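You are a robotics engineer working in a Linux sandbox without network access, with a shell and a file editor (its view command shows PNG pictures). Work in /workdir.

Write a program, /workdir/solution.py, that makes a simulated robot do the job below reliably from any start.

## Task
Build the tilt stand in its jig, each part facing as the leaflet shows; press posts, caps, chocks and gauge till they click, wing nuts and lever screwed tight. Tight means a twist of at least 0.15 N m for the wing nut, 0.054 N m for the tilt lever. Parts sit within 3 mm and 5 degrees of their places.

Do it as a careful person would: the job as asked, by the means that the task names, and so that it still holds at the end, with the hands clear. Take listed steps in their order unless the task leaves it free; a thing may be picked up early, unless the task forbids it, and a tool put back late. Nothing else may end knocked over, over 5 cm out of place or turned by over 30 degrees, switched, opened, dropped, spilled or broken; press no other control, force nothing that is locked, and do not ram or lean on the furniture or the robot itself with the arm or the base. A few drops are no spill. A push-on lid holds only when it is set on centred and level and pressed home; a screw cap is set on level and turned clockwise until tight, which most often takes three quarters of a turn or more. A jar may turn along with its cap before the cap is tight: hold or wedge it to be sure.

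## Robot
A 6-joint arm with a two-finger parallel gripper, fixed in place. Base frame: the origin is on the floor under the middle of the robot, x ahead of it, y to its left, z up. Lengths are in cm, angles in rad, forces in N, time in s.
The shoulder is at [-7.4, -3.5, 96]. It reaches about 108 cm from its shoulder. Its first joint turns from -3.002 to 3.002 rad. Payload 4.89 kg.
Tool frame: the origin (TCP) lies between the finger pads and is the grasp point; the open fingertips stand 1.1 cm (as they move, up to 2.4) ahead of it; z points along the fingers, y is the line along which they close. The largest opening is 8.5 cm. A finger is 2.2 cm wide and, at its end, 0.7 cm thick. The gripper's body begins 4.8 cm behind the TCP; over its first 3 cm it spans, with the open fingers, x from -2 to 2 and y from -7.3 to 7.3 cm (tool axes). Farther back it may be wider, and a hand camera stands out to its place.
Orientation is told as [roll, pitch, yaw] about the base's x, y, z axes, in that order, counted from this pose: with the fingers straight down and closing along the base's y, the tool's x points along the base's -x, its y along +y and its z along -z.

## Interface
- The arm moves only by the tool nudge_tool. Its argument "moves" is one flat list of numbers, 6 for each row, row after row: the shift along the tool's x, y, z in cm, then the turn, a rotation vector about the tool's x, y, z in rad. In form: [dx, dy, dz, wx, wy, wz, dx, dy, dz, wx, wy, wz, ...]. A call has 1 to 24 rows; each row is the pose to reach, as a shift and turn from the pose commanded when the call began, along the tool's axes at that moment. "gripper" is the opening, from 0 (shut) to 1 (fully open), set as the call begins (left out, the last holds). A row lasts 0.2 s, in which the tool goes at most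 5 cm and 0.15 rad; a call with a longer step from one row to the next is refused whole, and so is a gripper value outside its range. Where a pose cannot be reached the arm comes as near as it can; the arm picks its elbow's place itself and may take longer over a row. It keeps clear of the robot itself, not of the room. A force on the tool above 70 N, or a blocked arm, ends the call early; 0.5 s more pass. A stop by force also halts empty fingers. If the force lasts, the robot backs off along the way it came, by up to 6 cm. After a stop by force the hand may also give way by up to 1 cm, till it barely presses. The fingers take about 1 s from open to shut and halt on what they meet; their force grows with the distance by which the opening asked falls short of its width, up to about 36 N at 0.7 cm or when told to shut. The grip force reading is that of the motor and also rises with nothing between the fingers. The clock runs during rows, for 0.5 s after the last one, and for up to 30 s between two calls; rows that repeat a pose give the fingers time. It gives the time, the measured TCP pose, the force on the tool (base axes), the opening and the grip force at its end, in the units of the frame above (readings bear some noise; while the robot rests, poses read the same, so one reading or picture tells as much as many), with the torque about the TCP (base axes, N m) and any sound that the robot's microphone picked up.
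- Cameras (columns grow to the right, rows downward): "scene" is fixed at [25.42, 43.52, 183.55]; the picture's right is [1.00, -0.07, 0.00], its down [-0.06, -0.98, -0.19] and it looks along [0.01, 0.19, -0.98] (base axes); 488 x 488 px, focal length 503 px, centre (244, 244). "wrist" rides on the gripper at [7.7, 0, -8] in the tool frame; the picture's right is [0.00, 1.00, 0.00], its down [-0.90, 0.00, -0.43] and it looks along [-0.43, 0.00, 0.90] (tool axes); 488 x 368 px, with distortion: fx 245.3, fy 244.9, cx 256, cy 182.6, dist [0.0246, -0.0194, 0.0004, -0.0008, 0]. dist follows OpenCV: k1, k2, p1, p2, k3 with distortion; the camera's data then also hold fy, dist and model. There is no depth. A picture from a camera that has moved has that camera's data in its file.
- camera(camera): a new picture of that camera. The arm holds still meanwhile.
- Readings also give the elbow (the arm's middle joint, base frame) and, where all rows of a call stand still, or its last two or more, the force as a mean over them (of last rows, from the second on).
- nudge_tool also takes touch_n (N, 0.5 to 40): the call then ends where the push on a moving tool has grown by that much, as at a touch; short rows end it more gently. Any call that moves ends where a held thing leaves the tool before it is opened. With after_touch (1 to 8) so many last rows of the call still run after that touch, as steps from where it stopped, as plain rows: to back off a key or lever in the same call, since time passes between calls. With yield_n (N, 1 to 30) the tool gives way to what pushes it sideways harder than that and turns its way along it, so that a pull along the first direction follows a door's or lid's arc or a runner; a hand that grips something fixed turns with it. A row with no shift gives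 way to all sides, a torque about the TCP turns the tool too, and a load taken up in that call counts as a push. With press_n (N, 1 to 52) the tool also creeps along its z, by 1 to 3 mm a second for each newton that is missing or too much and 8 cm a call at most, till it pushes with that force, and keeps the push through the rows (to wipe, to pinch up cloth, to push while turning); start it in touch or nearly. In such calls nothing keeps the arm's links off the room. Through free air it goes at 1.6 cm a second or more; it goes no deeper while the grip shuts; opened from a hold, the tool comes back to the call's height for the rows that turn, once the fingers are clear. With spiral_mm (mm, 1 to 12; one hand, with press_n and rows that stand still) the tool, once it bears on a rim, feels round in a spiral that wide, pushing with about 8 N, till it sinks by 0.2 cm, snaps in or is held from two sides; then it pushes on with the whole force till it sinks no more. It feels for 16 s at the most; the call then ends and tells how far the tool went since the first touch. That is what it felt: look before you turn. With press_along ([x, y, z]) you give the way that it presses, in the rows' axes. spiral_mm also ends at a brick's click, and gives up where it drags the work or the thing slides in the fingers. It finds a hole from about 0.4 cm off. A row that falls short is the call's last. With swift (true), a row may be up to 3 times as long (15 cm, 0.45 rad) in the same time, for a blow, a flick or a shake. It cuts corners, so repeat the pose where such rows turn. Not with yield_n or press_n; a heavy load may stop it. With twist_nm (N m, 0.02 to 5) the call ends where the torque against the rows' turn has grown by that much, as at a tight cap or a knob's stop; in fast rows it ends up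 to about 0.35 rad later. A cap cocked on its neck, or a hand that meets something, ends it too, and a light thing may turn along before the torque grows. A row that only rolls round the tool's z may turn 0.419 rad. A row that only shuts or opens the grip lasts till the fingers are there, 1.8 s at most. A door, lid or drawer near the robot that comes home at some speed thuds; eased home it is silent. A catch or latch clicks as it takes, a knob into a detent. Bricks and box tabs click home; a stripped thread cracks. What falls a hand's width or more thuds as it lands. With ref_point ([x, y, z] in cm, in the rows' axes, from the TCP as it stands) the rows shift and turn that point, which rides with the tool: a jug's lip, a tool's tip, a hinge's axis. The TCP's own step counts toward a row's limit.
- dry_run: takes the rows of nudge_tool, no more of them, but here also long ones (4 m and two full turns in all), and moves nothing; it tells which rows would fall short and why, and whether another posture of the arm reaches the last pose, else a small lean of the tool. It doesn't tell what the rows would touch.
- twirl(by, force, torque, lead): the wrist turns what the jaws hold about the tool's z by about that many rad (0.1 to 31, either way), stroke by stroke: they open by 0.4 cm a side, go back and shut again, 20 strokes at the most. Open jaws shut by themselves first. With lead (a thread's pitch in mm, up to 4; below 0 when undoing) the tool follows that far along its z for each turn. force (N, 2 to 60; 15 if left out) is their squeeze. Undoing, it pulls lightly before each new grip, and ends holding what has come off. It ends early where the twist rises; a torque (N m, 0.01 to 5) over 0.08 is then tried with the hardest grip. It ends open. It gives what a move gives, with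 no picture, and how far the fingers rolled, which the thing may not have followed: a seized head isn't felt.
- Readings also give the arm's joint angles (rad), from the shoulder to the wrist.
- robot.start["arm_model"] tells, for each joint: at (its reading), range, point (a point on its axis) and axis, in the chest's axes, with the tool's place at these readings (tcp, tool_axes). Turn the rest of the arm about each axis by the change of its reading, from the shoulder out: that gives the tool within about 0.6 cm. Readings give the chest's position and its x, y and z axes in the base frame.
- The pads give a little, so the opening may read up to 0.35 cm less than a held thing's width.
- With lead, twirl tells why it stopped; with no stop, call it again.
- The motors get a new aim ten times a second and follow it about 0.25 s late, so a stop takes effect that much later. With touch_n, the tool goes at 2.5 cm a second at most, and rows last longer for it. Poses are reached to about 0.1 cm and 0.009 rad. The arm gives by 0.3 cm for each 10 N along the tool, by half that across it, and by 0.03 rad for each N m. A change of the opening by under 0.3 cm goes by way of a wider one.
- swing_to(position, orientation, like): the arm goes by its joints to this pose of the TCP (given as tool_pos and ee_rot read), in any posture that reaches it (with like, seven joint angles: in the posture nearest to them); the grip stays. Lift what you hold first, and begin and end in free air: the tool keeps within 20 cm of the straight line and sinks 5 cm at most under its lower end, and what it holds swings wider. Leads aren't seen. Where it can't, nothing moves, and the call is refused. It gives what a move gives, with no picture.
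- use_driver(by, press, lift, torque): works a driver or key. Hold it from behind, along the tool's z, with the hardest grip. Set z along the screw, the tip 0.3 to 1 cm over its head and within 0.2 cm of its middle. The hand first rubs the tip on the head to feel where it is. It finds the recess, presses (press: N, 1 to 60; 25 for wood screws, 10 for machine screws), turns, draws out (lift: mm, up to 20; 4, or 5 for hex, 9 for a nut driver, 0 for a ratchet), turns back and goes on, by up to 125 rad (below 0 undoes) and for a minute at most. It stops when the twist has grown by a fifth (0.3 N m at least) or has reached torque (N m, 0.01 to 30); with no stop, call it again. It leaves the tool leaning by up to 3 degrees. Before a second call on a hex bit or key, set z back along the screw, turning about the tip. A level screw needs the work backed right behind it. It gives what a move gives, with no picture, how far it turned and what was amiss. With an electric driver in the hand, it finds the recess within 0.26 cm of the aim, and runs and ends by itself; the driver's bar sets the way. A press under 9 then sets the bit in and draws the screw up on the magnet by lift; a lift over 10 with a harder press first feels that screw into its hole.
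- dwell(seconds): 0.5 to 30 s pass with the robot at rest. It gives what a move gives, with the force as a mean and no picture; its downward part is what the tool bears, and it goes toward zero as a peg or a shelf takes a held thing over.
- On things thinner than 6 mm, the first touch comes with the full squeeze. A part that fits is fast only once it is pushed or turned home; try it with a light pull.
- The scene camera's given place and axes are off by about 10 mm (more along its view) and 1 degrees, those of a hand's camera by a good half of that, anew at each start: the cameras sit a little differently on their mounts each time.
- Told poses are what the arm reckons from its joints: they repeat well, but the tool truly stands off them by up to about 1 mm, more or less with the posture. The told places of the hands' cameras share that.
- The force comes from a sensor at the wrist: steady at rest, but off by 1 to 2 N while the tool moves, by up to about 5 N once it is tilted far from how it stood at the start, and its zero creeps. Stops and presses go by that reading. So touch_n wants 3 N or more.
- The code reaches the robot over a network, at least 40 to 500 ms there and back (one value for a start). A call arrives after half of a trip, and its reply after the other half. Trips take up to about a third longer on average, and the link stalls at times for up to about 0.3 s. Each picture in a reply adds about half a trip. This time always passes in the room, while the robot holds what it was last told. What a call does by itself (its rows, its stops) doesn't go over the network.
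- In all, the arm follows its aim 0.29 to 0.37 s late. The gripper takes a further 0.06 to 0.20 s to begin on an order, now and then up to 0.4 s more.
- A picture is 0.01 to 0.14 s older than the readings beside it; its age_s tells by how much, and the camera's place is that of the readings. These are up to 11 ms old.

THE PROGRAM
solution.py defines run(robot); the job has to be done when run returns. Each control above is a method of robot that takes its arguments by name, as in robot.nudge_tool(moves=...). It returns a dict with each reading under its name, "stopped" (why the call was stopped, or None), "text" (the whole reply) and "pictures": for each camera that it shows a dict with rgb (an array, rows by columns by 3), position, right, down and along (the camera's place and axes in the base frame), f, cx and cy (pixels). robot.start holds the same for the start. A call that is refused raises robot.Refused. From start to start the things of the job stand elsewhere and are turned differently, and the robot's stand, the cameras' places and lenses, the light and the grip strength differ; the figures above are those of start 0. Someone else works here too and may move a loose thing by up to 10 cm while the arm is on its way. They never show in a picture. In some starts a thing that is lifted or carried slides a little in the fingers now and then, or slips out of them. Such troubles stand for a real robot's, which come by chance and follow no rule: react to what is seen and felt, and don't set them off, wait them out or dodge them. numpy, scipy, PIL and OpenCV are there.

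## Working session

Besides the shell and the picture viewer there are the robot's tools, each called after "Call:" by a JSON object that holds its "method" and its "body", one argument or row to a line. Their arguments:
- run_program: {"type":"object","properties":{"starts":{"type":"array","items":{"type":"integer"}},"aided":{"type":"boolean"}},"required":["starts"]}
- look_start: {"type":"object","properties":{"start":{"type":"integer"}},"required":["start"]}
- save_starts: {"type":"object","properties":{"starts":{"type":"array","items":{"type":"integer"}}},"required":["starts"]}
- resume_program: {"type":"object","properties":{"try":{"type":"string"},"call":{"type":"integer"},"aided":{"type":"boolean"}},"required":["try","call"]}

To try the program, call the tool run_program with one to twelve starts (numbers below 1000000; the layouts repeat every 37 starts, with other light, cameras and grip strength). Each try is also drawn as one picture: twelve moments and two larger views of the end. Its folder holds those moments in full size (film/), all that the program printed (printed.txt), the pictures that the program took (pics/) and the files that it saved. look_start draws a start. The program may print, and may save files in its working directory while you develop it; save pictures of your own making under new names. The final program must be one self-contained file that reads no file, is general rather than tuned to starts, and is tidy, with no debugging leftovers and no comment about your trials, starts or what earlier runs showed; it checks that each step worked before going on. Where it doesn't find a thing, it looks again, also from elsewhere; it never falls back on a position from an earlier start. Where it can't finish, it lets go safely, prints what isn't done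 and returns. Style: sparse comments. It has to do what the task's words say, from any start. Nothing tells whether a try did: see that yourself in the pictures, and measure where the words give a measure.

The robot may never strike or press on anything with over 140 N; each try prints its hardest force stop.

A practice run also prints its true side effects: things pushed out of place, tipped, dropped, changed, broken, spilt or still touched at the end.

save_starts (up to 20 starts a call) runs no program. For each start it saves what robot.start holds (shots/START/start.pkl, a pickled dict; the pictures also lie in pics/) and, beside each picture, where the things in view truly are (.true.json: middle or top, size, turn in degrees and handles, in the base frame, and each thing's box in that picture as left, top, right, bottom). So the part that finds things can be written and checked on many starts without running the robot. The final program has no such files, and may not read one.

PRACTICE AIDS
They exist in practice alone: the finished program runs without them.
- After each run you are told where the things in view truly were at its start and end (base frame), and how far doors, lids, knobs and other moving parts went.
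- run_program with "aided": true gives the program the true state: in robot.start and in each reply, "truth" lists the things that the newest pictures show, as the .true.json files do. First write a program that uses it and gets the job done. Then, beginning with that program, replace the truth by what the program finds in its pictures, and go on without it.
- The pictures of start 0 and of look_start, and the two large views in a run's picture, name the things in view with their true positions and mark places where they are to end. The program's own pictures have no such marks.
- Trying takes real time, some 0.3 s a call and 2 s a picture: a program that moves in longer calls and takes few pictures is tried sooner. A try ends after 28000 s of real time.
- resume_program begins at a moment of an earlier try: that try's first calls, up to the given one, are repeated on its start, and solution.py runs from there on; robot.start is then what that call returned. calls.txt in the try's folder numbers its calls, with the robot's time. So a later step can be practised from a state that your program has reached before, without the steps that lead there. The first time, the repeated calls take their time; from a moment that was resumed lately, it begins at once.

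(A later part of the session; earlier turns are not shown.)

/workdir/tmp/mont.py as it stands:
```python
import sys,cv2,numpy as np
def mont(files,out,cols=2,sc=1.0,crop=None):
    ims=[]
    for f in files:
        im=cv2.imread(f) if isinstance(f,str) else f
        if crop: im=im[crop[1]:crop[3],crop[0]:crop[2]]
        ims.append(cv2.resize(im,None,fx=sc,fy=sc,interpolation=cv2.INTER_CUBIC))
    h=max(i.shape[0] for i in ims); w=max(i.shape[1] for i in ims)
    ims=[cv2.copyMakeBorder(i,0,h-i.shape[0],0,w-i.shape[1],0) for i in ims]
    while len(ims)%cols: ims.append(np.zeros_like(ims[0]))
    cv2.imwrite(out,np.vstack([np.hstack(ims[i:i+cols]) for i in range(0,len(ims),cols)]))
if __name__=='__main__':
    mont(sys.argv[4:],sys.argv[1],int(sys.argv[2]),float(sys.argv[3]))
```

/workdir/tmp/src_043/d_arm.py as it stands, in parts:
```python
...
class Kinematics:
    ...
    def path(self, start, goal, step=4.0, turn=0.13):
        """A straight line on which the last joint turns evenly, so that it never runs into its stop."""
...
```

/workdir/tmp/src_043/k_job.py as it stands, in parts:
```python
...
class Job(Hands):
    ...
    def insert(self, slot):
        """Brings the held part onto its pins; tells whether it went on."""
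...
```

View /workdir/runs/042_start1032/film.png

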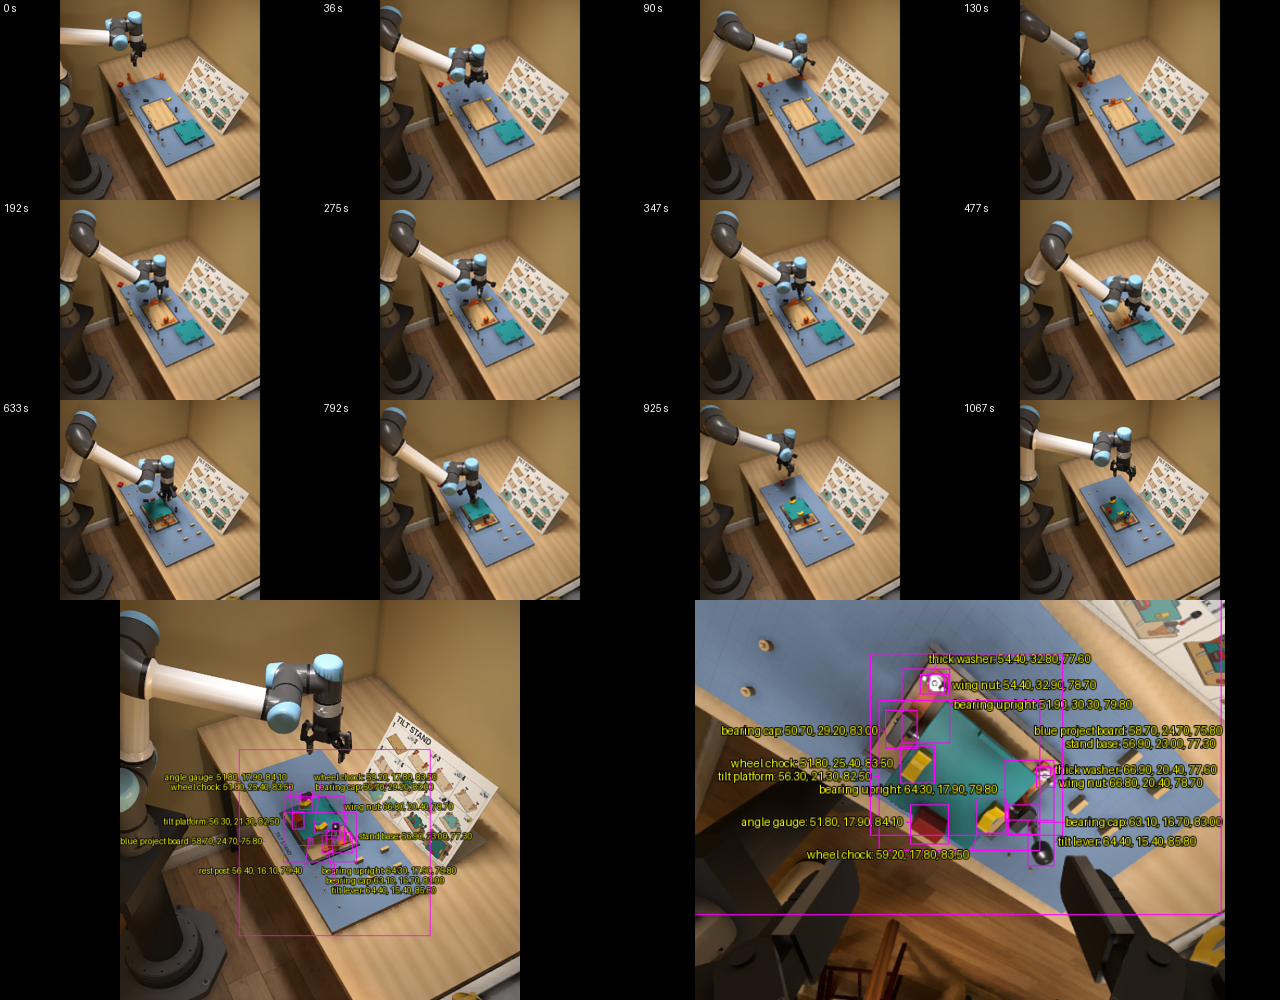

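Call:
{"method": "run_program", "body": {
  "starts": [1036,1037,1038,1039,1040,1041,1042,1043,1044,1045,1046,1047],
  "aided": false
}}

```text
start 1036: the program ran to its end; ended at 1046 s after 626 calls; force stops 0; side effects: none; picture: runs/043_start1036/film.png
truly, at the start (base frame, cm): bearing upright middle [9.0, 56.0, 77.1], turned 94.0 degrees; thick washer middle [3.2, 61.5, 76.8], turned 0.0 degrees; bearing upright middle [-9.0, 75.6, 78.0], turned -127.0 degrees; thick washer middle [3.2, 67.7, 76.8], turned 0.0 degrees; tilt platform middle [50.3, 80.4, 78.0], turned 0.0 degrees; wing nut middle [16.6, 84.6, 76.7], turned -55.0 degrees; rest post middle [45.0, 62.5, 78.5], turned 0.0 degrees; wing nut middle [16.5, 56.1, 74.6], turned 4.0 degrees; rest post middle [50.0, 62.5, 78.5], turned 0.0 degrees; bearing cap middle [8.6, 72.4, 76.5], turned -124.0 degrees; wheel chock middle [-9.8, 81.1, 74.8], turned 106.0 degrees; bearing cap middle [-9.8, 67.3, 74.7], turned -166.0 degrees; wheel chock middle [5.3, 80.8, 76.6], turned -10.0 degrees; angle gauge middle [24.3, 56.5, 75.5], turned 172.0 degrees; tilt lever middle [66.4, 70.0, 74.9], turned 118.0 degrees; stand base middle [29.0, 71.5, 77.3], turned 0.0 degrees
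truly, at the end (base frame, cm): bearing upright middle [20.2, 73.1, 79.8], turned 0.0 degrees; thick washer middle [37.8, 76.8, 77.6], turned -34.0 degrees; bearing upright middle [37.8, 73.1, 79.8], turned 0.0 degrees; thick washer middle [20.2, 76.7, 77.6], turned -38.0 degrees; tilt platform middle [29.9, 69.9, 82.5], turned 0.0 degrees; wing nut middle [20.2, 76.7, 78.7], turned -163.0 degrees; wing nut middle [37.8, 76.7, 78.7], turned 3.0 degrees; bearing cap middle [20.2, 71.5, 83.0], turned 0.0 degrees; wheel chock middle [34.4, 69.5, 83.5], turned 180.0 degrees; bearing cap middle [37.8, 71.5, 83.0], turned 1.0 degrees; wheel chock middle [23.8, 69.5, 83.5], turned -1.0 degrees; angle gauge middle [29.0, 64.3, 84.1], turned 0.0 degrees; tilt lever middle [39.8, 71.5, 85.8], turned -91.0 degrees; stand base middle [29.0, 71.5, 77.3], turned 0.0 degrees; blue project board middle [29.0, 74.0, 75.8], turned 0.0 degrees; tilt stand leaflet middle [26.4, 104.6, 87.3], turned -3.0 degrees
The tilt stand is built.
Clicks: 7. Twists: left wing nut 0.41 N m, right wing nut 0.41 N m, lever 0.14 N m

start 1037: the program ran to its end; ended at 899 s after 520 calls; force stops 0; side effects: none; picture: runs/043_start1037/film.png
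truly, at the start (base frame, cm): bearing upright middle [64.8, 40.5, 78.9], turned 26.0 degrees; thick washer middle [52.8, 41.2, 76.8], turned -45.0 degrees; bearing upright middle [50.0, 54.8, 78.1], turned -94.0 degrees; thick washer middle [57.2, 45.6, 76.8], turned -45.0 degrees; tilt platform middle [99.5, 21.3, 78.0], turned -45.0 degrees; wing nut middle [60.5, 48.2, 76.7], turned 171.0 degrees; rest post middle [83.1, 12.4, 78.5], turned -45.0 degrees; wing nut middle [53.8, 60.6, 74.9], turned -92.0 degrees; rest post middle [86.6, 8.8, 78.5], turned -45.0 degrees; bearing cap middle [42.3, 47.7, 74.7], turned -82.0 degrees; wheel chock middle [70.9, 43.6, 76.6], turned 140.0 degrees; bearing cap middle [72.0, 56.3, 76.5], turned 142.0 degrees; wheel chock middle [88.5, 36.5, 76.6], turned 9.0 degrees; angle gauge middle [68.8, 48.2, 77.3], turned 7.0 degrees; tilt lever middle [87.7, 14.1, 79.2], turned 91.0 degrees
truly, at the end (base frame, cm): bearing upright middle [73.1, 37.4, 79.8], turned -45.0 degrees; thick washer middle [88.1, 27.6, 77.6], turned -171.0 degrees; bearing upright middle [85.6, 25.0, 79.8], turned -45.0 degrees; thick washer middle [75.7, 40.0, 77.6], turned 121.0 degrees; tilt platform middle [77.7, 28.4, 82.5], turned -45.0 degrees; wing nut middle [75.7, 40.0, 78.7], turned 144.0 degrees; wing nut middle [88.1, 27.5, 78.7], turned -46.0 degrees; bearing cap middle [84.5, 23.8, 83.0], turned 135.0 degrees; wheel chock middle [73.1, 32.4, 83.5], turned 134.0 degrees; bearing cap middle [72.0, 36.3, 83.0], turned -44.0 degrees; wheel chock middle [80.5, 24.9, 83.5], turned 135.0 degrees; angle gauge middle [73.1, 25.0, 84.1], turned -45.0 degrees; tilt lever middle [85.8, 22.5, 85.8], turned -21.0 degrees; stand base middle [78.2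, 30.1, 77.3], turned -45.0 degrees; blue project board middle [79.9, 31.8, 75.8], turned -45.0 degrees; tilt stand leaflet middle [98.6, 53.0, 87.3], turned -46.0 degrees
The tilt stand is built.
Clicks: 7. Twists: left wing nut 0.45 N m, right wing nut 0.46 N m, lever 0.15 N m

start 1038: the program ran to its end; ended at 993 s after 589 calls; force stops 0; side effects: none; picture: runs/043_start1038/film.png
truly, at the start (base frame, cm): bearing upright middle [54.5, 21.4, 78.9], turned 93.0 degrees; thick washer middle [45.8, 34.2, 76.8], turned -45.0 degrees; bearing upright middle [40.4, 30.3, 77.1], turned 46.0 degrees; thick washer middle [50.1, 38.5, 76.8], turned -45.0 degrees; tilt platform middle [92.4, 14.2, 78.0], turned -45.0 degrees; wing nut middle [58.6, 54.2, 76.7], turned 68.0 degrees; rest post middle [76.0, 5.3, 78.5], turned -45.0 degrees; wing nut middle [51.5, 30.5, 76.7], turned 18.0 degrees; rest post middle [79.5, 1.8, 78.5], turned -45.0 degrees; bearing cap middle [49.8, 49.1, 76.5], turned 107.0 degrees; wheel chock middle [53.7, 55.9, 75.8], turned 13.0 degrees; bearing cap middle [63.3, 53.7, 76.5], turned 140.0 degrees; wheel chock middle [40.5, 43.3, 74.8], turned 173.0 degrees; angle gauge middle [42.5, 49.0, 75.5], turned 7.0 degrees; tilt lever middle [92.1, -2.7, 79.2], turned -27.0 degrees
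truly, at the end (base frame, cm): bearing upright middle [66.0, 30.4, 79.8], turned -45.0 degrees; thick washer middle [68.5, 32.9, 77.6], turned 175.0 degrees; bearing upright middle [78.4, 17.9, 79.8], turned -45.0 degrees; thick washer middle [81.0, 20.5, 77.6], turned 15.0 degrees; tilt platform middle [70.5, 21.3, 82.5], turned -45.0 degrees; wing nut middle [81.0, 20.4, 78.7], turned 127.0 degrees; wing nut middle [68.5, 32.9, 78.7], turned 126.0 degrees; bearing cap middle [77.3, 16.8, 83.0], turned 135.0 degrees; wheel chock middle [73.4, 17.8, 83.5], turned -45.0 degrees; bearing cap middle [64.8, 29.2, 83.0], turned 135.0 degrees; wheel chock middle [65.9, 25.3, 83.5], turned 134.0 degrees; angle gauge middle [66.0, 17.9, 84.1], turned -45.0 degrees; tilt lever middle [78.6, 15.4, 85.8], turned -64.0 degrees; stand base middle [71.1, 23.0, 77.3], turned -45.0 degrees; blue project board middle [72.8, 24.8, 75.8], turned -45.0 degrees; tilt stand leaflet middle [100.1, 39.5, 87.3], turned -52.0 degrees
The tilt stand is built.
Clicks: 7. Twists: left wing nut 0.43 N m, right wing nut 0.49 N m, lever 0.16 N m

start 1039: the program ran to its end; ended at 1001 s after 535 calls; force stops 0; side effects: none; picture: runs/043_start1039/film.png
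truly, at the start (base frame, cm): bearing upright middle [56.6, 30.5, 78.9], turned -45.0 degrees; thick washer middle [45.8, 34.2, 76.8], turned -45.0 degrees; bearing upright middle [47.8, 29.6, 78.9], turned 156.0 degrees; thick washer middle [50.1, 38.5, 76.8], turned -45.0 degrees; tilt platform middle [92.4, 14.2, 78.0], turned -45.0 degrees; wing nut middle [69.2, 40.3, 76.7], turned -30.0 degrees; rest post middle [76.0, 5.3, 78.5], turned -45.0 degrees; wing nut middle [35.9, 35.5, 74.9], turned -169.0 degrees; rest post middle [79.5, 1.8, 78.5], turned -45.0 degrees; bearing cap middle [61.7, 42.2, 76.5], turned -64.0 degrees; wheel chock middle [84.4, 29.8, 76.6], turned 139.0 degrees; bearing cap middle [59.8, 15.3, 76.5], turned -67.0 degrees; wheel chock middle [36.5, 42.4, 74.8], turned -102.0 degrees; angle gauge middle [56.9, 56.8, 77.3], turned 27.0 degrees; tilt lever middle [81.5, 7.9, 79.2], turned 130.0 degrees; stand base middle [71.1, 23.0, 77.3], turned -45.0 degrees
truly, at the end (base frame, cm): bearing upright middle [66.0, 30.3, 79.8], turned -45.0 degrees; thick washer middle [81.0, 20.4, 77.6], turned -128.0 degrees; bearing upright middle [78.4, 17.9, 79.8], turned -45.0 degrees; thick washer middle [68.6, 32.9, 77.6], turned -173.0 degrees; tilt platform middle [70.5, 21.3, 82.5], turned -45.0 degrees; wing nut middle [68.6, 32.9, 78.7], turned -40.0 degrees; wing nut middle [81.0, 20.4, 78.7], turned 133.0 degrees; bearing cap middle [64.9, 29.2, 83.0], turned -45.0 degrees; wheel chock middle [73.4, 17.8, 83.5], turned 135.0 degrees; bearing cap middle [77.3, 16.7, 83.0], turned -45.0 degrees; wheel chock middle [65.9, 25.4, 83.5], turned -45.0 degrees; angle gauge middle [65.9, 18.0, 84.1], turned -45.0 degrees; tilt lever middle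 [78.6, 15.4, 85.8], turned 16.0 degrees; stand base middle [71.1, 23.0, 77.3], turned -45.0 degrees; blue project board middle [72.8, 24.7, 75.8], turned -45.0 degrees; tilt stand leaflet middle [94.2, 45.9, 87.3], turned -46.0 degrees
The tilt stand is built.
Clicks: 7. Twists: left wing nut 0.44 N m, right wing nut 0.40 N m, lever 0.51 N m

start 1040: the program ran to its end; ended at 968 s after 584 calls; force stops 0; side effects: none; picture: runs/043_start1040/film.png
truly, at the start (base frame, cm): bearing upright middle [48.1, 41.2, 78.9], turned -80.0 degrees; thick washer middle [38.7, 41.2, 76.8], turned -45.0 degrees; bearing upright middle [47.8, 58.2, 78.9], turned -71.0 degrees; thick washer middle [43.1, 45.6, 76.8], turned -45.0 degrees; tilt platform middle [85.3, 21.3, 78.0], turned -45.0 degrees; wing nut middle [43.9, 63.7, 74.9], turned -111.0 degrees; rest post middle [68.9, 12.4, 78.5], turned -45.0 degrees; wing nut middle [36.0, 36.4, 74.7], turned 118.0 degrees; rest post middle [72.5, 8.8, 78.5], turned -45.0 degrees; bearing cap middle [39.2, 48.1, 76.5], turned -136.0 degrees; wheel chock middle [64.5, 44.8, 76.6], turned 135.0 degrees; bearing cap middle [71.0, 41.7, 76.5], turned 139.0 degrees; wheel chock middle [45.7, 26.7, 74.8], turned -152.0 degrees; angle gauge middle [32.5, 44.3, 77.3], turned -16.0 degrees; tilt lever middle [60.3, 13.1, 77.4], turned 133.0 degrees; stand base middle [64.0, 30.1, 77.3], turned -45.0 degrees
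truly, at the end (base frame, cm): bearing upright middle [58.9, 37.4, 79.8], turned -45.0 degrees; thick washer middle [73.9, 27.5, 77.6], turned -85.0 degrees; bearing upright middle [71.4, 24.9, 79.8], turned -46.0 degrees; thick washer middle [61.5, 40.0, 77.6], turned -82.0 degrees; tilt platform middle [63.5, 28.4, 82.5], turned -45.0 degrees; wing nut middle [61.5, 40.0, 78.7], turned 150.0 degrees; wing nut middle [73.9, 27.5, 78.7], turned -40.0 degrees; bearing cap middle [70.2, 23.8, 83.0], turned 135.0 degrees; wheel chock middle [66.3, 24.9, 83.5], turned 135.0 degrees; bearing cap middle [57.8, 36.3, 83.0], turned -45.0 degrees; wheel chock middle [58.9, 32.4, 83.5], turned -46.0 degrees; angle gauge middle [58.9, 25.0, 84.1], turned -46.0 degrees; tilt lever middle [71.5, 22.4, 85.8], turned -84.0 degrees; stand base middle [64.0, 30.1, 77.3], turned -45.0 degrees; blue project board middle [65.8, 31.8, 75.8], turned -45.0 degrees; tilt stand leaflet middle [83.9, 55.9, 87.3], turned -49.0 degrees
The tilt stand is built.
Clicks: 7. Twists: left wing nut 0.43 N m, right wing nut 0.40 N m, lever 0.16 N m

start 1041: the program ran to its end; ended at 945 s after 544 calls; force stops 0; side effects: none; picture: runs/043_start1041/film.png
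truly, at the start (base frame, cm): bearing upright middle [45.4, 57.8, 77.1], turned -14.0 degrees; thick washer middle [45.8, 41.2, 76.8], turned -45.0 degrees; bearing upright middle [52.6, 31.6, 78.9], turned -115.0 degrees; thick washer middle [50.1, 45.6, 76.8], turned -45.0 degrees; tilt platform middle [92.4, 21.3, 78.0], turned -45.0 degrees; wing nut middle [56.0, 64.1, 74.9], turned 53.0 degrees; rest post middle [76.0, 12.4, 78.5], turned -45.0 degrees; wing nut middle [76.3, 40.7, 76.7], turned -171.0 degrees; rest post middle [79.5, 8.8, 78.5], turned -45.0 degrees; bearing cap middle [43.0, 45.1, 76.5], turned -170.0 degrees; wheel chock middle [64.7, 61.0, 76.6], turned -164.0 degrees; bearing cap middle [67.3, 64.5, 74.7], turned -152.0 degrees; wheel chock middle [52.8, 40.7, 76.6], turned -86.0 degrees; angle gauge middle [69.7, 55.6, 77.3], turned -40.0 degrees; tilt lever middle [82.3, 14.7, 79.2], turned -135.0 degrees
truly, at the end (base frame, cm): bearing upright middle [78.4, 24.9, 79.8], turned -45.0 degrees; thick washer middle [80.9, 27.5, 77.6], turned -79.0 degrees; bearing upright middle [66.0, 37.4, 79.8], turned -45.0 degrees; thick washer middle [68.6, 40.0, 77.6], turned -76.0 degrees; tilt platform middle [70.4, 28.4, 82.5], turned -46.0 degrees; wing nut middle [68.6, 40.0, 78.7], turned 146.0 degrees; wing nut middle [80.9, 27.5, 78.7], turned 134.0 degrees; bearing cap middle [64.9, 36.3, 83.0], turned -45.0 degrees; wheel chock middle [73.3, 24.9, 83.5], turned -46.0 degrees; bearing cap middle [77.3, 23.8, 83.0], turned 135.0 degrees; wheel chock middle [65.9, 32.5, 83.5], turned -46.0 degrees; angle gauge middle [65.9, 25.0, 84.1], turned -46.0 degrees; tilt lever middle [78.5, 22.5, 85.8], turned 159.0 degrees; stand base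 middle [71.1, 30.1, 77.3], turned -45.0 degrees; blue project board middle [72.8, 31.8, 75.8], turned -45.0 degrees; tilt stand leaflet middle [91.8, 52.6, 87.3], turned -44.0 degrees
The tilt stand is built.
Clicks: 7. Twists: left wing nut 0.43 N m, right wing nut 0.45 N m, lever 0.40 N m

start 1042: the program ran to its end; ended at 1088 s after 577 calls; force stops 0; side effects: none; picture: runs/043_start1042/film.png
truly, at the start (base frame, cm): bearing upright middle [68.0, 47.9, 78.9], turned 132.0 degrees; thick washer middle [45.8, 41.2, 76.8], turned -45.0 degrees; bearing upright middle [56.9, 42.4, 78.9], turned -25.0 degrees; thick washer middle [50.1, 45.6, 76.8], turned -45.0 degrees; tilt platform middle [92.4, 21.3, 78.0], turned -45.0 degrees; wing nut middle [44.9, 54.2, 74.7], turned -157.0 degrees; rest post middle [76.0, 12.4, 78.5], turned -45.0 degrees; wing nut middle [42.6, 36.6, 74.9], turned -92.0 degrees; rest post middle [79.5, 8.8, 78.5], turned -45.0 degrees; bearing cap middle [52.0, 64.1, 74.7], turned 119.0 degrees; wheel chock middle [51.1, 57.2, 76.6], turned -76.0 degrees; bearing cap middle [39.5, 44.0, 76.5], turned -38.0 degrees; wheel chock middle [85.6, 38.0, 76.6], turned 127.0 degrees; angle gauge middle [36.8, 51.8, 75.5], turned 83.0 degrees; tilt lever middle [71.6, 6.9, 77.4], turned 111.0 degrees; stand base middle [71.1, 30.1, 77.3], turned -45.0 degrees
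truly, at the end (base frame, cm): bearing upright middle [78.4, 24.9, 79.8], turned -45.0 degrees; thick washer middle [81.0, 27.4, 77.6], turned 52.0 degrees; bearing upright middle [66.0, 37.4, 79.8], turned -45.0 degrees; thick washer middle [68.5, 39.9, 77.6], turned 0.0 degrees; tilt platform middle [70.5, 28.4, 82.5], turned -45.0 degrees; wing nut middle [80.9, 27.5, 78.7], turned -43.0 degrees; wing nut middle [68.6, 40.0, 78.7], turned -34.0 degrees; bearing cap middle [77.3, 23.8, 83.0], turned 135.0 degrees; wheel chock middle [73.3, 24.9, 83.5], turned -46.0 degrees; bearing cap middle [64.8, 36.3, 83.0], turned 134.0 degrees; wheel chock middle [65.9, 32.4, 83.5], turned -46.0 degrees; angle gauge middle [65.9, 25.0, 84.1], turned -45.0 degrees; tilt lever middle [78.6, 22.4, 85.8], turned 52.0 degrees; stand base middle [71.1, 30.0, 77.3], turned -45.0 degrees; blue project board middle [72.8, 31.8, 75.8], turned -45.0 degrees; tilt stand leaflet middle [91.0, 55.4, 87.3], turned -41.0 degrees
The tilt stand is built.
Clicks: 7. Twists: left wing nut 0.45 N m, right wing nut 0.41 N m, lever 0.33 N m

start 1043: the program ran to its end; ended at 1032 s after 597 calls; force stops 0; side effects: none; picture: runs/043_start1043/film.png
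truly, at the start (base frame, cm): bearing upright middle [44.8, 50.1, 78.9], turned -106.0 degrees; thick washer middle [42.2, 37.7, 76.8], turned -45.0 degrees; bearing upright middle [48.6, 32.5, 78.9], turned 64.0 degrees; thick washer middle [46.6, 42.1, 76.8], turned -45.0 degrees; tilt platform middle [88.9, 17.7, 78.0], turned -45.0 degrees; wing nut middle [53.5, 37.3, 76.7], turned 146.0 degrees; rest post middle [72.5, 8.8, 78.5], turned -45.0 degrees; wing nut middle [74.3, 34.6, 76.7], turned 91.0 degrees; rest post middle [76.0, 5.3, 78.5], turned -45.0 degrees; bearing cap middle [39.1, 31.3, 74.7], turned 38.0 degrees; wheel chock middle [46.5, 58.3, 74.8], turned 21.0 degrees; bearing cap middle [35.6, 50.4, 74.7], turned 149.0 degrees; wheel chock middle [80.4, 32.7, 76.6], turned -7.0 degrees; angle gauge middle [55.1, 59.6, 77.3], turned 82.0 degrees; tilt lever middle [58.8, 15.1, 77.4], turned -2.0 degrees
truly, at the end (base frame, cm): bearing upright middle [74.9, 21.5, 79.8], turned -45.0 degrees; thick washer middle [77.5, 24.0, 77.6], turned -127.0 degrees; bearing upright middle [62.4, 33.9, 79.8], turned -45.0 degrees; thick washer middle [65.0, 36.5, 77.6], turned -67.0 degrees; tilt platform middle [67.0, 24.8, 82.5], turned -45.0 degrees; wing nut middle [77.4, 24.0, 78.7], turned 118.0 degrees; wing nut middle [65.0, 36.5, 78.7], turned -37.0 degrees; bearing cap middle [73.8, 20.3, 83.0], turned -45.0 degrees; wheel chock middle [69.9, 21.4, 83.5], turned -45.0 degrees; bearing cap middle [61.3, 32.8, 83.0], turned 135.0 degrees; wheel chock middle [62.4, 28.9, 83.5], turned -45.0 degrees; angle gauge middle [62.5, 21.5, 84.1], turned -45.0 degrees; tilt lever middle [75.1, 19.0, 85.8], turned 67.0 degrees; stand base middle [67.5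, 26.6, 77.3], turned -45.0 degrees; blue project board middle [69.3, 28.3, 75.8], turned -45.0 degrees; tilt stand leaflet middle [85.1, 51.7, 87.3], turned -45.0 degrees
The tilt stand is built.
Clicks: 7. Twists: left wing nut 0.45 N m, right wing nut 0.44 N m, lever 0.41 N m

start 1044: the program ran to its end; ended at 1007 s after 595 calls; force stops 0; side effects: none; picture: runs/043_start1044/film.png
truly, at the start (base frame, cm): bearing upright middle [36.5, 43.6, 77.1], turned 82.0 degrees; thick washer middle [45.8, 34.2, 76.8], turned -45.0 degrees; bearing upright middle [57.5, 43.9, 78.9], turned -34.0 degrees; thick washer middle [50.1, 38.5, 76.8], turned -45.0 degrees; tilt platform middle [92.4, 14.2, 78.0], turned -45.0 degrees; wing nut middle [51.5, 46.7, 76.7], turned 160.0 degrees; rest post middle [76.0, 5.3, 78.5], turned -45.0 degrees; wing nut middle [49.7, 51.1, 74.9], turned -117.0 degrees; rest post middle [79.5, 1.8, 78.5], turned -45.0 degrees; bearing cap middle [65.8, 54.1, 76.5], turned -56.0 degrees; wheel chock middle [45.7, 25.6, 74.8], turned -133.0 degrees; bearing cap middle [61.7, 16.5, 76.5], turned 27.0 degrees; wheel chock middle [58.9, 54.4, 76.6], turned 179.0 degrees; angle gauge middle [77.2, 39.9, 77.3], turned 156.0 degrees; tilt lever middle [93.3, -4.2, 77.4], turned 59.0 degrees
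truly, at the end (base frame, cm): bearing upright middle [78.4, 17.8, 79.8], turned -45.0 degrees; thick washer middle [81.0, 20.4, 77.6], turned 126.0 degrees; bearing upright middle [66.0, 30.4, 79.8], turned -45.0 degrees; thick washer middle [68.6, 32.9, 77.6], turned -142.0 degrees; tilt platform middle [70.4, 21.3, 82.5], turned -45.0 degrees; wing nut middle [68.6, 32.9, 78.7], turned -33.0 degrees; wing nut middle [81.0, 20.4, 78.7], turned -46.0 degrees; bearing cap middle [77.3, 16.7, 83.0], turned 135.0 degrees; wheel chock middle [73.3, 17.9, 83.5], turned -45.0 degrees; bearing cap middle [64.9, 29.2, 83.0], turned -45.0 degrees; wheel chock middle [65.9, 25.4, 83.5], turned 135.0 degrees; angle gauge middle [65.9, 18.0, 84.1], turned -45.0 degrees; tilt lever middle [78.5, 15.4, 85.8], turned 153.0 degrees; stand base middle [71.1, 23.0, 77.3], turned -45.0 degrees; blue project board middle [72.8, 24.7, 75.8], turned -45.0 degrees; tilt stand leaflet middle [92.9, 48.9, 87.3], turned -48.0 degrees
The tilt stand is built.
Clicks: 7. Twists: left wing nut 0.41 N m, right wing nut 0.42 N m, lever 0.27 N m

start 1045: the program ran to its end; ended at 1154 s after 605 calls; force stops 0; side effects: none; picture: runs/043_start1045/film.png
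truly, at the start (base frame, cm): bearing upright middle [66.6, 20.2, 77.1], turned -126.0 degrees; thick washer middle [49.3, 44.8, 76.8], turned -45.0 degrees; bearing upright middle [56.3, 33.1, 78.9], turned -156.0 degrees; thick washer middle [53.7, 49.1, 76.8], turned -45.0 degrees; tilt platform middle [96.0, 24.8, 78.0], turned -45.0 degrees; wing nut middle [53.0, 40.7, 76.7], turned -46.0 degrees; rest post middle [79.5, 15.9, 78.5], turned -45.0 degrees; wing nut middle [44.8, 46.5, 76.7], turned 18.0 degrees; rest post middle [83.1, 12.4, 78.5], turned -45.0 degrees; bearing cap middle [48.4, 53.5, 76.5], turned 50.0 degrees; wheel chock middle [71.9, 66.6, 74.8], turned 41.0 degrees; bearing cap middle [65.5, 64.7, 76.5], turned -138.0 degrees; wheel chock middle [78.9, 46.2, 76.6], turned 158.0 degrees; angle gauge middle [63.2, 43.3, 77.3], turned -168.0 degrees; tilt lever middle [95.5, 4.9, 77.4], turned -68.0 degrees; stand base middle [74.6, 33.6, 77.3], turned -45.0 degrees
truly, at the end (base frame, cm): bearing upright middle [82.0, 28.6, 79.8], turned -45.0 degrees; thick washer middle [84.6, 31.1, 77.6], turned -84.0 degrees; bearing upright middle [69.6, 41.0, 79.8], turned -45.0 degrees; thick washer middle [72.1, 43.6, 77.6], turned 128.0 degrees; tilt platform middle [74.1, 32.0, 82.5], turned -45.0 degrees; wing nut middle [72.1, 43.5, 78.7], turned -29.0 degrees; wing nut middle [84.5, 31.1, 78.7], turned -38.0 degrees; bearing cap middle [68.4, 39.8, 83.0], turned 135.0 degrees; wheel chock middle [77.0, 28.5, 83.5], turned 135.0 degrees; bearing cap middle [80.9, 27.4, 83.0], turned 135.0 degrees; wheel chock middle [69.5, 36.0, 83.5], turned 135.0 degrees; angle gauge middle [69.6, 28.6, 84.1], turned -45.0 degrees; tilt lever middle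 [82.2, 26.1, 85.8], turned 35.0 degrees; stand base middle [74.6, 33.6, 77.3], turned -45.0 degrees; blue project board middle [76.4, 35.4, 75.8], turned -45.0 degrees; tilt stand leaflet middle [101.7, 53.2, 87.3], turned -47.0 degrees
The tilt stand is built.
Clicks: 7. Twists: left wing nut 0.44 N m, right wing nut 0.44 N m, lever 0.23 N m

start 1046: the program ran to its end; ended at 1392 s after 672 calls; force stops 0; side effects: none; picture: runs/043_start1046/film.png
truly, at the start (base frame, cm): bearing upright middle [47.5, 42.4, 78.9], turned 17.0 degrees; thick washer middle [42.2, 51.8, 76.8], turned -45.0 degrees; bearing upright middle [52.1, 52.8, 78.9], turned 138.0 degrees; thick washer middle [46.6, 56.2, 76.8], turned -45.0 degrees; tilt platform middle [91.2, 26.9, 77.8], turned -126.0 degrees; wing nut middle [35.4, 52.7, 74.9], turned -37.0 degrees; rest post middle [72.5, 23.0, 78.5], turned -45.0 degrees; wing nut middle [61.6, 60.6, 76.7], turned -131.0 degrees; rest post middle [76.0, 19.4, 78.5], turned -45.0 degrees; bearing cap middle [55.4, 68.7, 76.5], turned 15.0 degrees; wheel chock middle [54.3, 75.0, 76.6], turned 103.0 degrees; bearing cap middle [77.7, 49.1, 76.5], turned -126.0 degrees; wheel chock middle [35.1, 62.0, 74.8], turned -111.0 degrees; angle gauge middle [57.5, 34.3, 77.3], turned 59.0 degrees; tilt lever middle [77.4, 10.5, 77.4], turned -87.0 degrees; stand base middle [67.5, 40.7, 77.3], turned -45.0 degrees
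truly, at the end (base frame, cm): bearing upright middle [74.9, 35.5, 79.8], turned -45.0 degrees; thick washer middle [77.5, 38.1, 77.6], turned -5.0 degrees; bearing upright middle [62.5, 48.1, 79.8], turned -45.0 degrees; thick washer middle [65.1, 50.6, 77.6], turned -14.0 degrees; tilt platform middle [67.0, 39.0, 82.5], turned -45.0 degrees; wing nut middle [77.4, 38.1, 78.7], turned -36.0 degrees; wing nut middle [65.0, 50.6, 78.7], turned -25.0 degrees; bearing cap middle [73.7, 34.4, 83.0], turned -46.0 degrees; wheel chock middle [62.4, 43.0, 83.5], turned -45.0 degrees; bearing cap middle [61.3, 46.9, 83.0], turned -45.0 degrees; wheel chock middle [69.9, 35.5, 83.5], turned -45.0 degrees; angle gauge middle [62.4, 35.6, 84.1], turned -45.0 degrees; tilt lever middle [75.1, 33.0, 85.8], turned 6.0 degrees; stand base middle [67.5, 40.7, 77.3], turned -45.0 degrees; blue project board middle [69.3, 42.4, 75.8], turned -45.0 degrees; tilt stand leaflet middle [92.7, 63.8, 87.3], turned -56.0 degrees
The tilt stand is built.
Clicks: 7. Twists: left wing nut 0.41 N m, right wing nut 0.41 N m, lever 0.31 N m

start 1047: the program ran to its end; ended at 1100 s after 538 calls; force stops 0; side effects: none; picture: runs/043_start1047/film.png
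truly, at the start (base frame, cm): bearing upright middle [33.2, 50.7, 77.1], turned -84.0 degrees; thick washer middle [8.2, 56.5, 76.8], turned 0.0 degrees; bearing upright middle [11.7, 80.3, 78.9], turned -156.0 degrees; thick washer middle [8.2, 62.7, 76.8], turned 0.0 degrees; tilt platform middle [55.3, 75.4, 78.0], turned 0.0 degrees; wing nut middle [20.9, 53.8, 76.7], turned -78.0 degrees; rest post middle [50.0, 57.5, 78.5], turned 0.0 degrees; wing nut middle [3.3, 82.6, 76.7], turned -75.0 degrees; rest post middle [55.0, 57.5, 78.5], turned 0.0 degrees; bearing cap middle [10.8, 50.6, 74.7], turned 88.0 degrees; wheel chock middle [-2.9, 75.3, 74.8], turned -92.0 degrees; bearing cap middle [2.0, 55.4, 76.5], turned -139.0 degrees; wheel chock middle [27.5, 56.5, 76.6], turned 97.0 degrees; angle gauge middle [22.1, 79.3, 77.3], turned -165.0 degrees; tilt lever middle [58.9, 63.2, 79.2], turned 164.0 degrees; stand base middle [34.0, 66.5, 77.3], turned 0.0 degrees
truly, at the end (base frame, cm): bearing upright middle [25.2, 68.1, 79.8], turned 0.0 degrees; thick washer middle [42.9, 71.6, 77.6], turned 170.0 degrees; bearing upright middle [42.9, 68.0, 79.8], turned 0.0 degrees; thick washer middle [25.2, 71.7, 77.6], turned 50.0 degrees; tilt platform middle [34.9, 64.9, 82.5], turned 0.0 degrees; wing nut middle [25.3, 71.7, 78.7], turned 10.0 degrees; wing nut middle [42.9, 71.6, 78.7], turned 1.0 degrees; bearing cap middle [25.2, 66.5, 83.0], turned 0.0 degrees; wheel chock middle [39.4, 64.4, 83.5], turned -1.0 degrees; bearing cap middle [42.9, 66.4, 83.0], turned 0.0 degrees; wheel chock middle [28.8, 64.5, 83.5], turned 0.0 degrees; angle gauge middle [34.0, 59.3, 84.1], turned -1.0 degrees; tilt lever middle [44.8, 66.4, 85.8], turned 131.0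 degrees; stand base middle [34.0, 66.5, 77.3], turned 0.0 degrees; blue project board middle [34.0, 69.0, 75.8], turned 0.0 degrees; tilt stand leaflet middle [27.3, 98.2, 87.3], turned -1.0 degrees
The tilt stand is built.
Clicks: 7. Twists: left wing nut 0.47 N m, right wing nut 0.42 N m, lever 0.21 N m
```

```bash
cd /workdir; cat > tmp/ends.py <<'E'
import sys,glob,cv2,numpy as np
sys.path.insert(0,'/workdir/tmp')
from mont import mont
ims=[]
for d in sorted(glob.glob(f'/workdir/runs/{sys.argv[1]}_*')):
    f=sorted(glob.glob(d+'/pics/*wrist.png'),key=lambda s:int(s.split('/')[-1].split('_')[0]))[-2]
    im=cv2.imread(f)[40:330,90:420].copy(); cv2.putText(im,d[-4:],(4,18),0,0.6,(0,255,255),2); ims.append(im)
mont(ims,'/workdir/tmp/ends.png',4,1.15)
E
python3 tmp/ends.py 043; cut -d' ' -f4- runs/043_*/calls.txt | sort | uniq -c | sort -rn | head; ls runs/043_start1046
```

```text
   5536 nudge_tool
   1443 camera
      3 dwell
calls.txt
film
film.png
pics
printed.txt
solution.py
```

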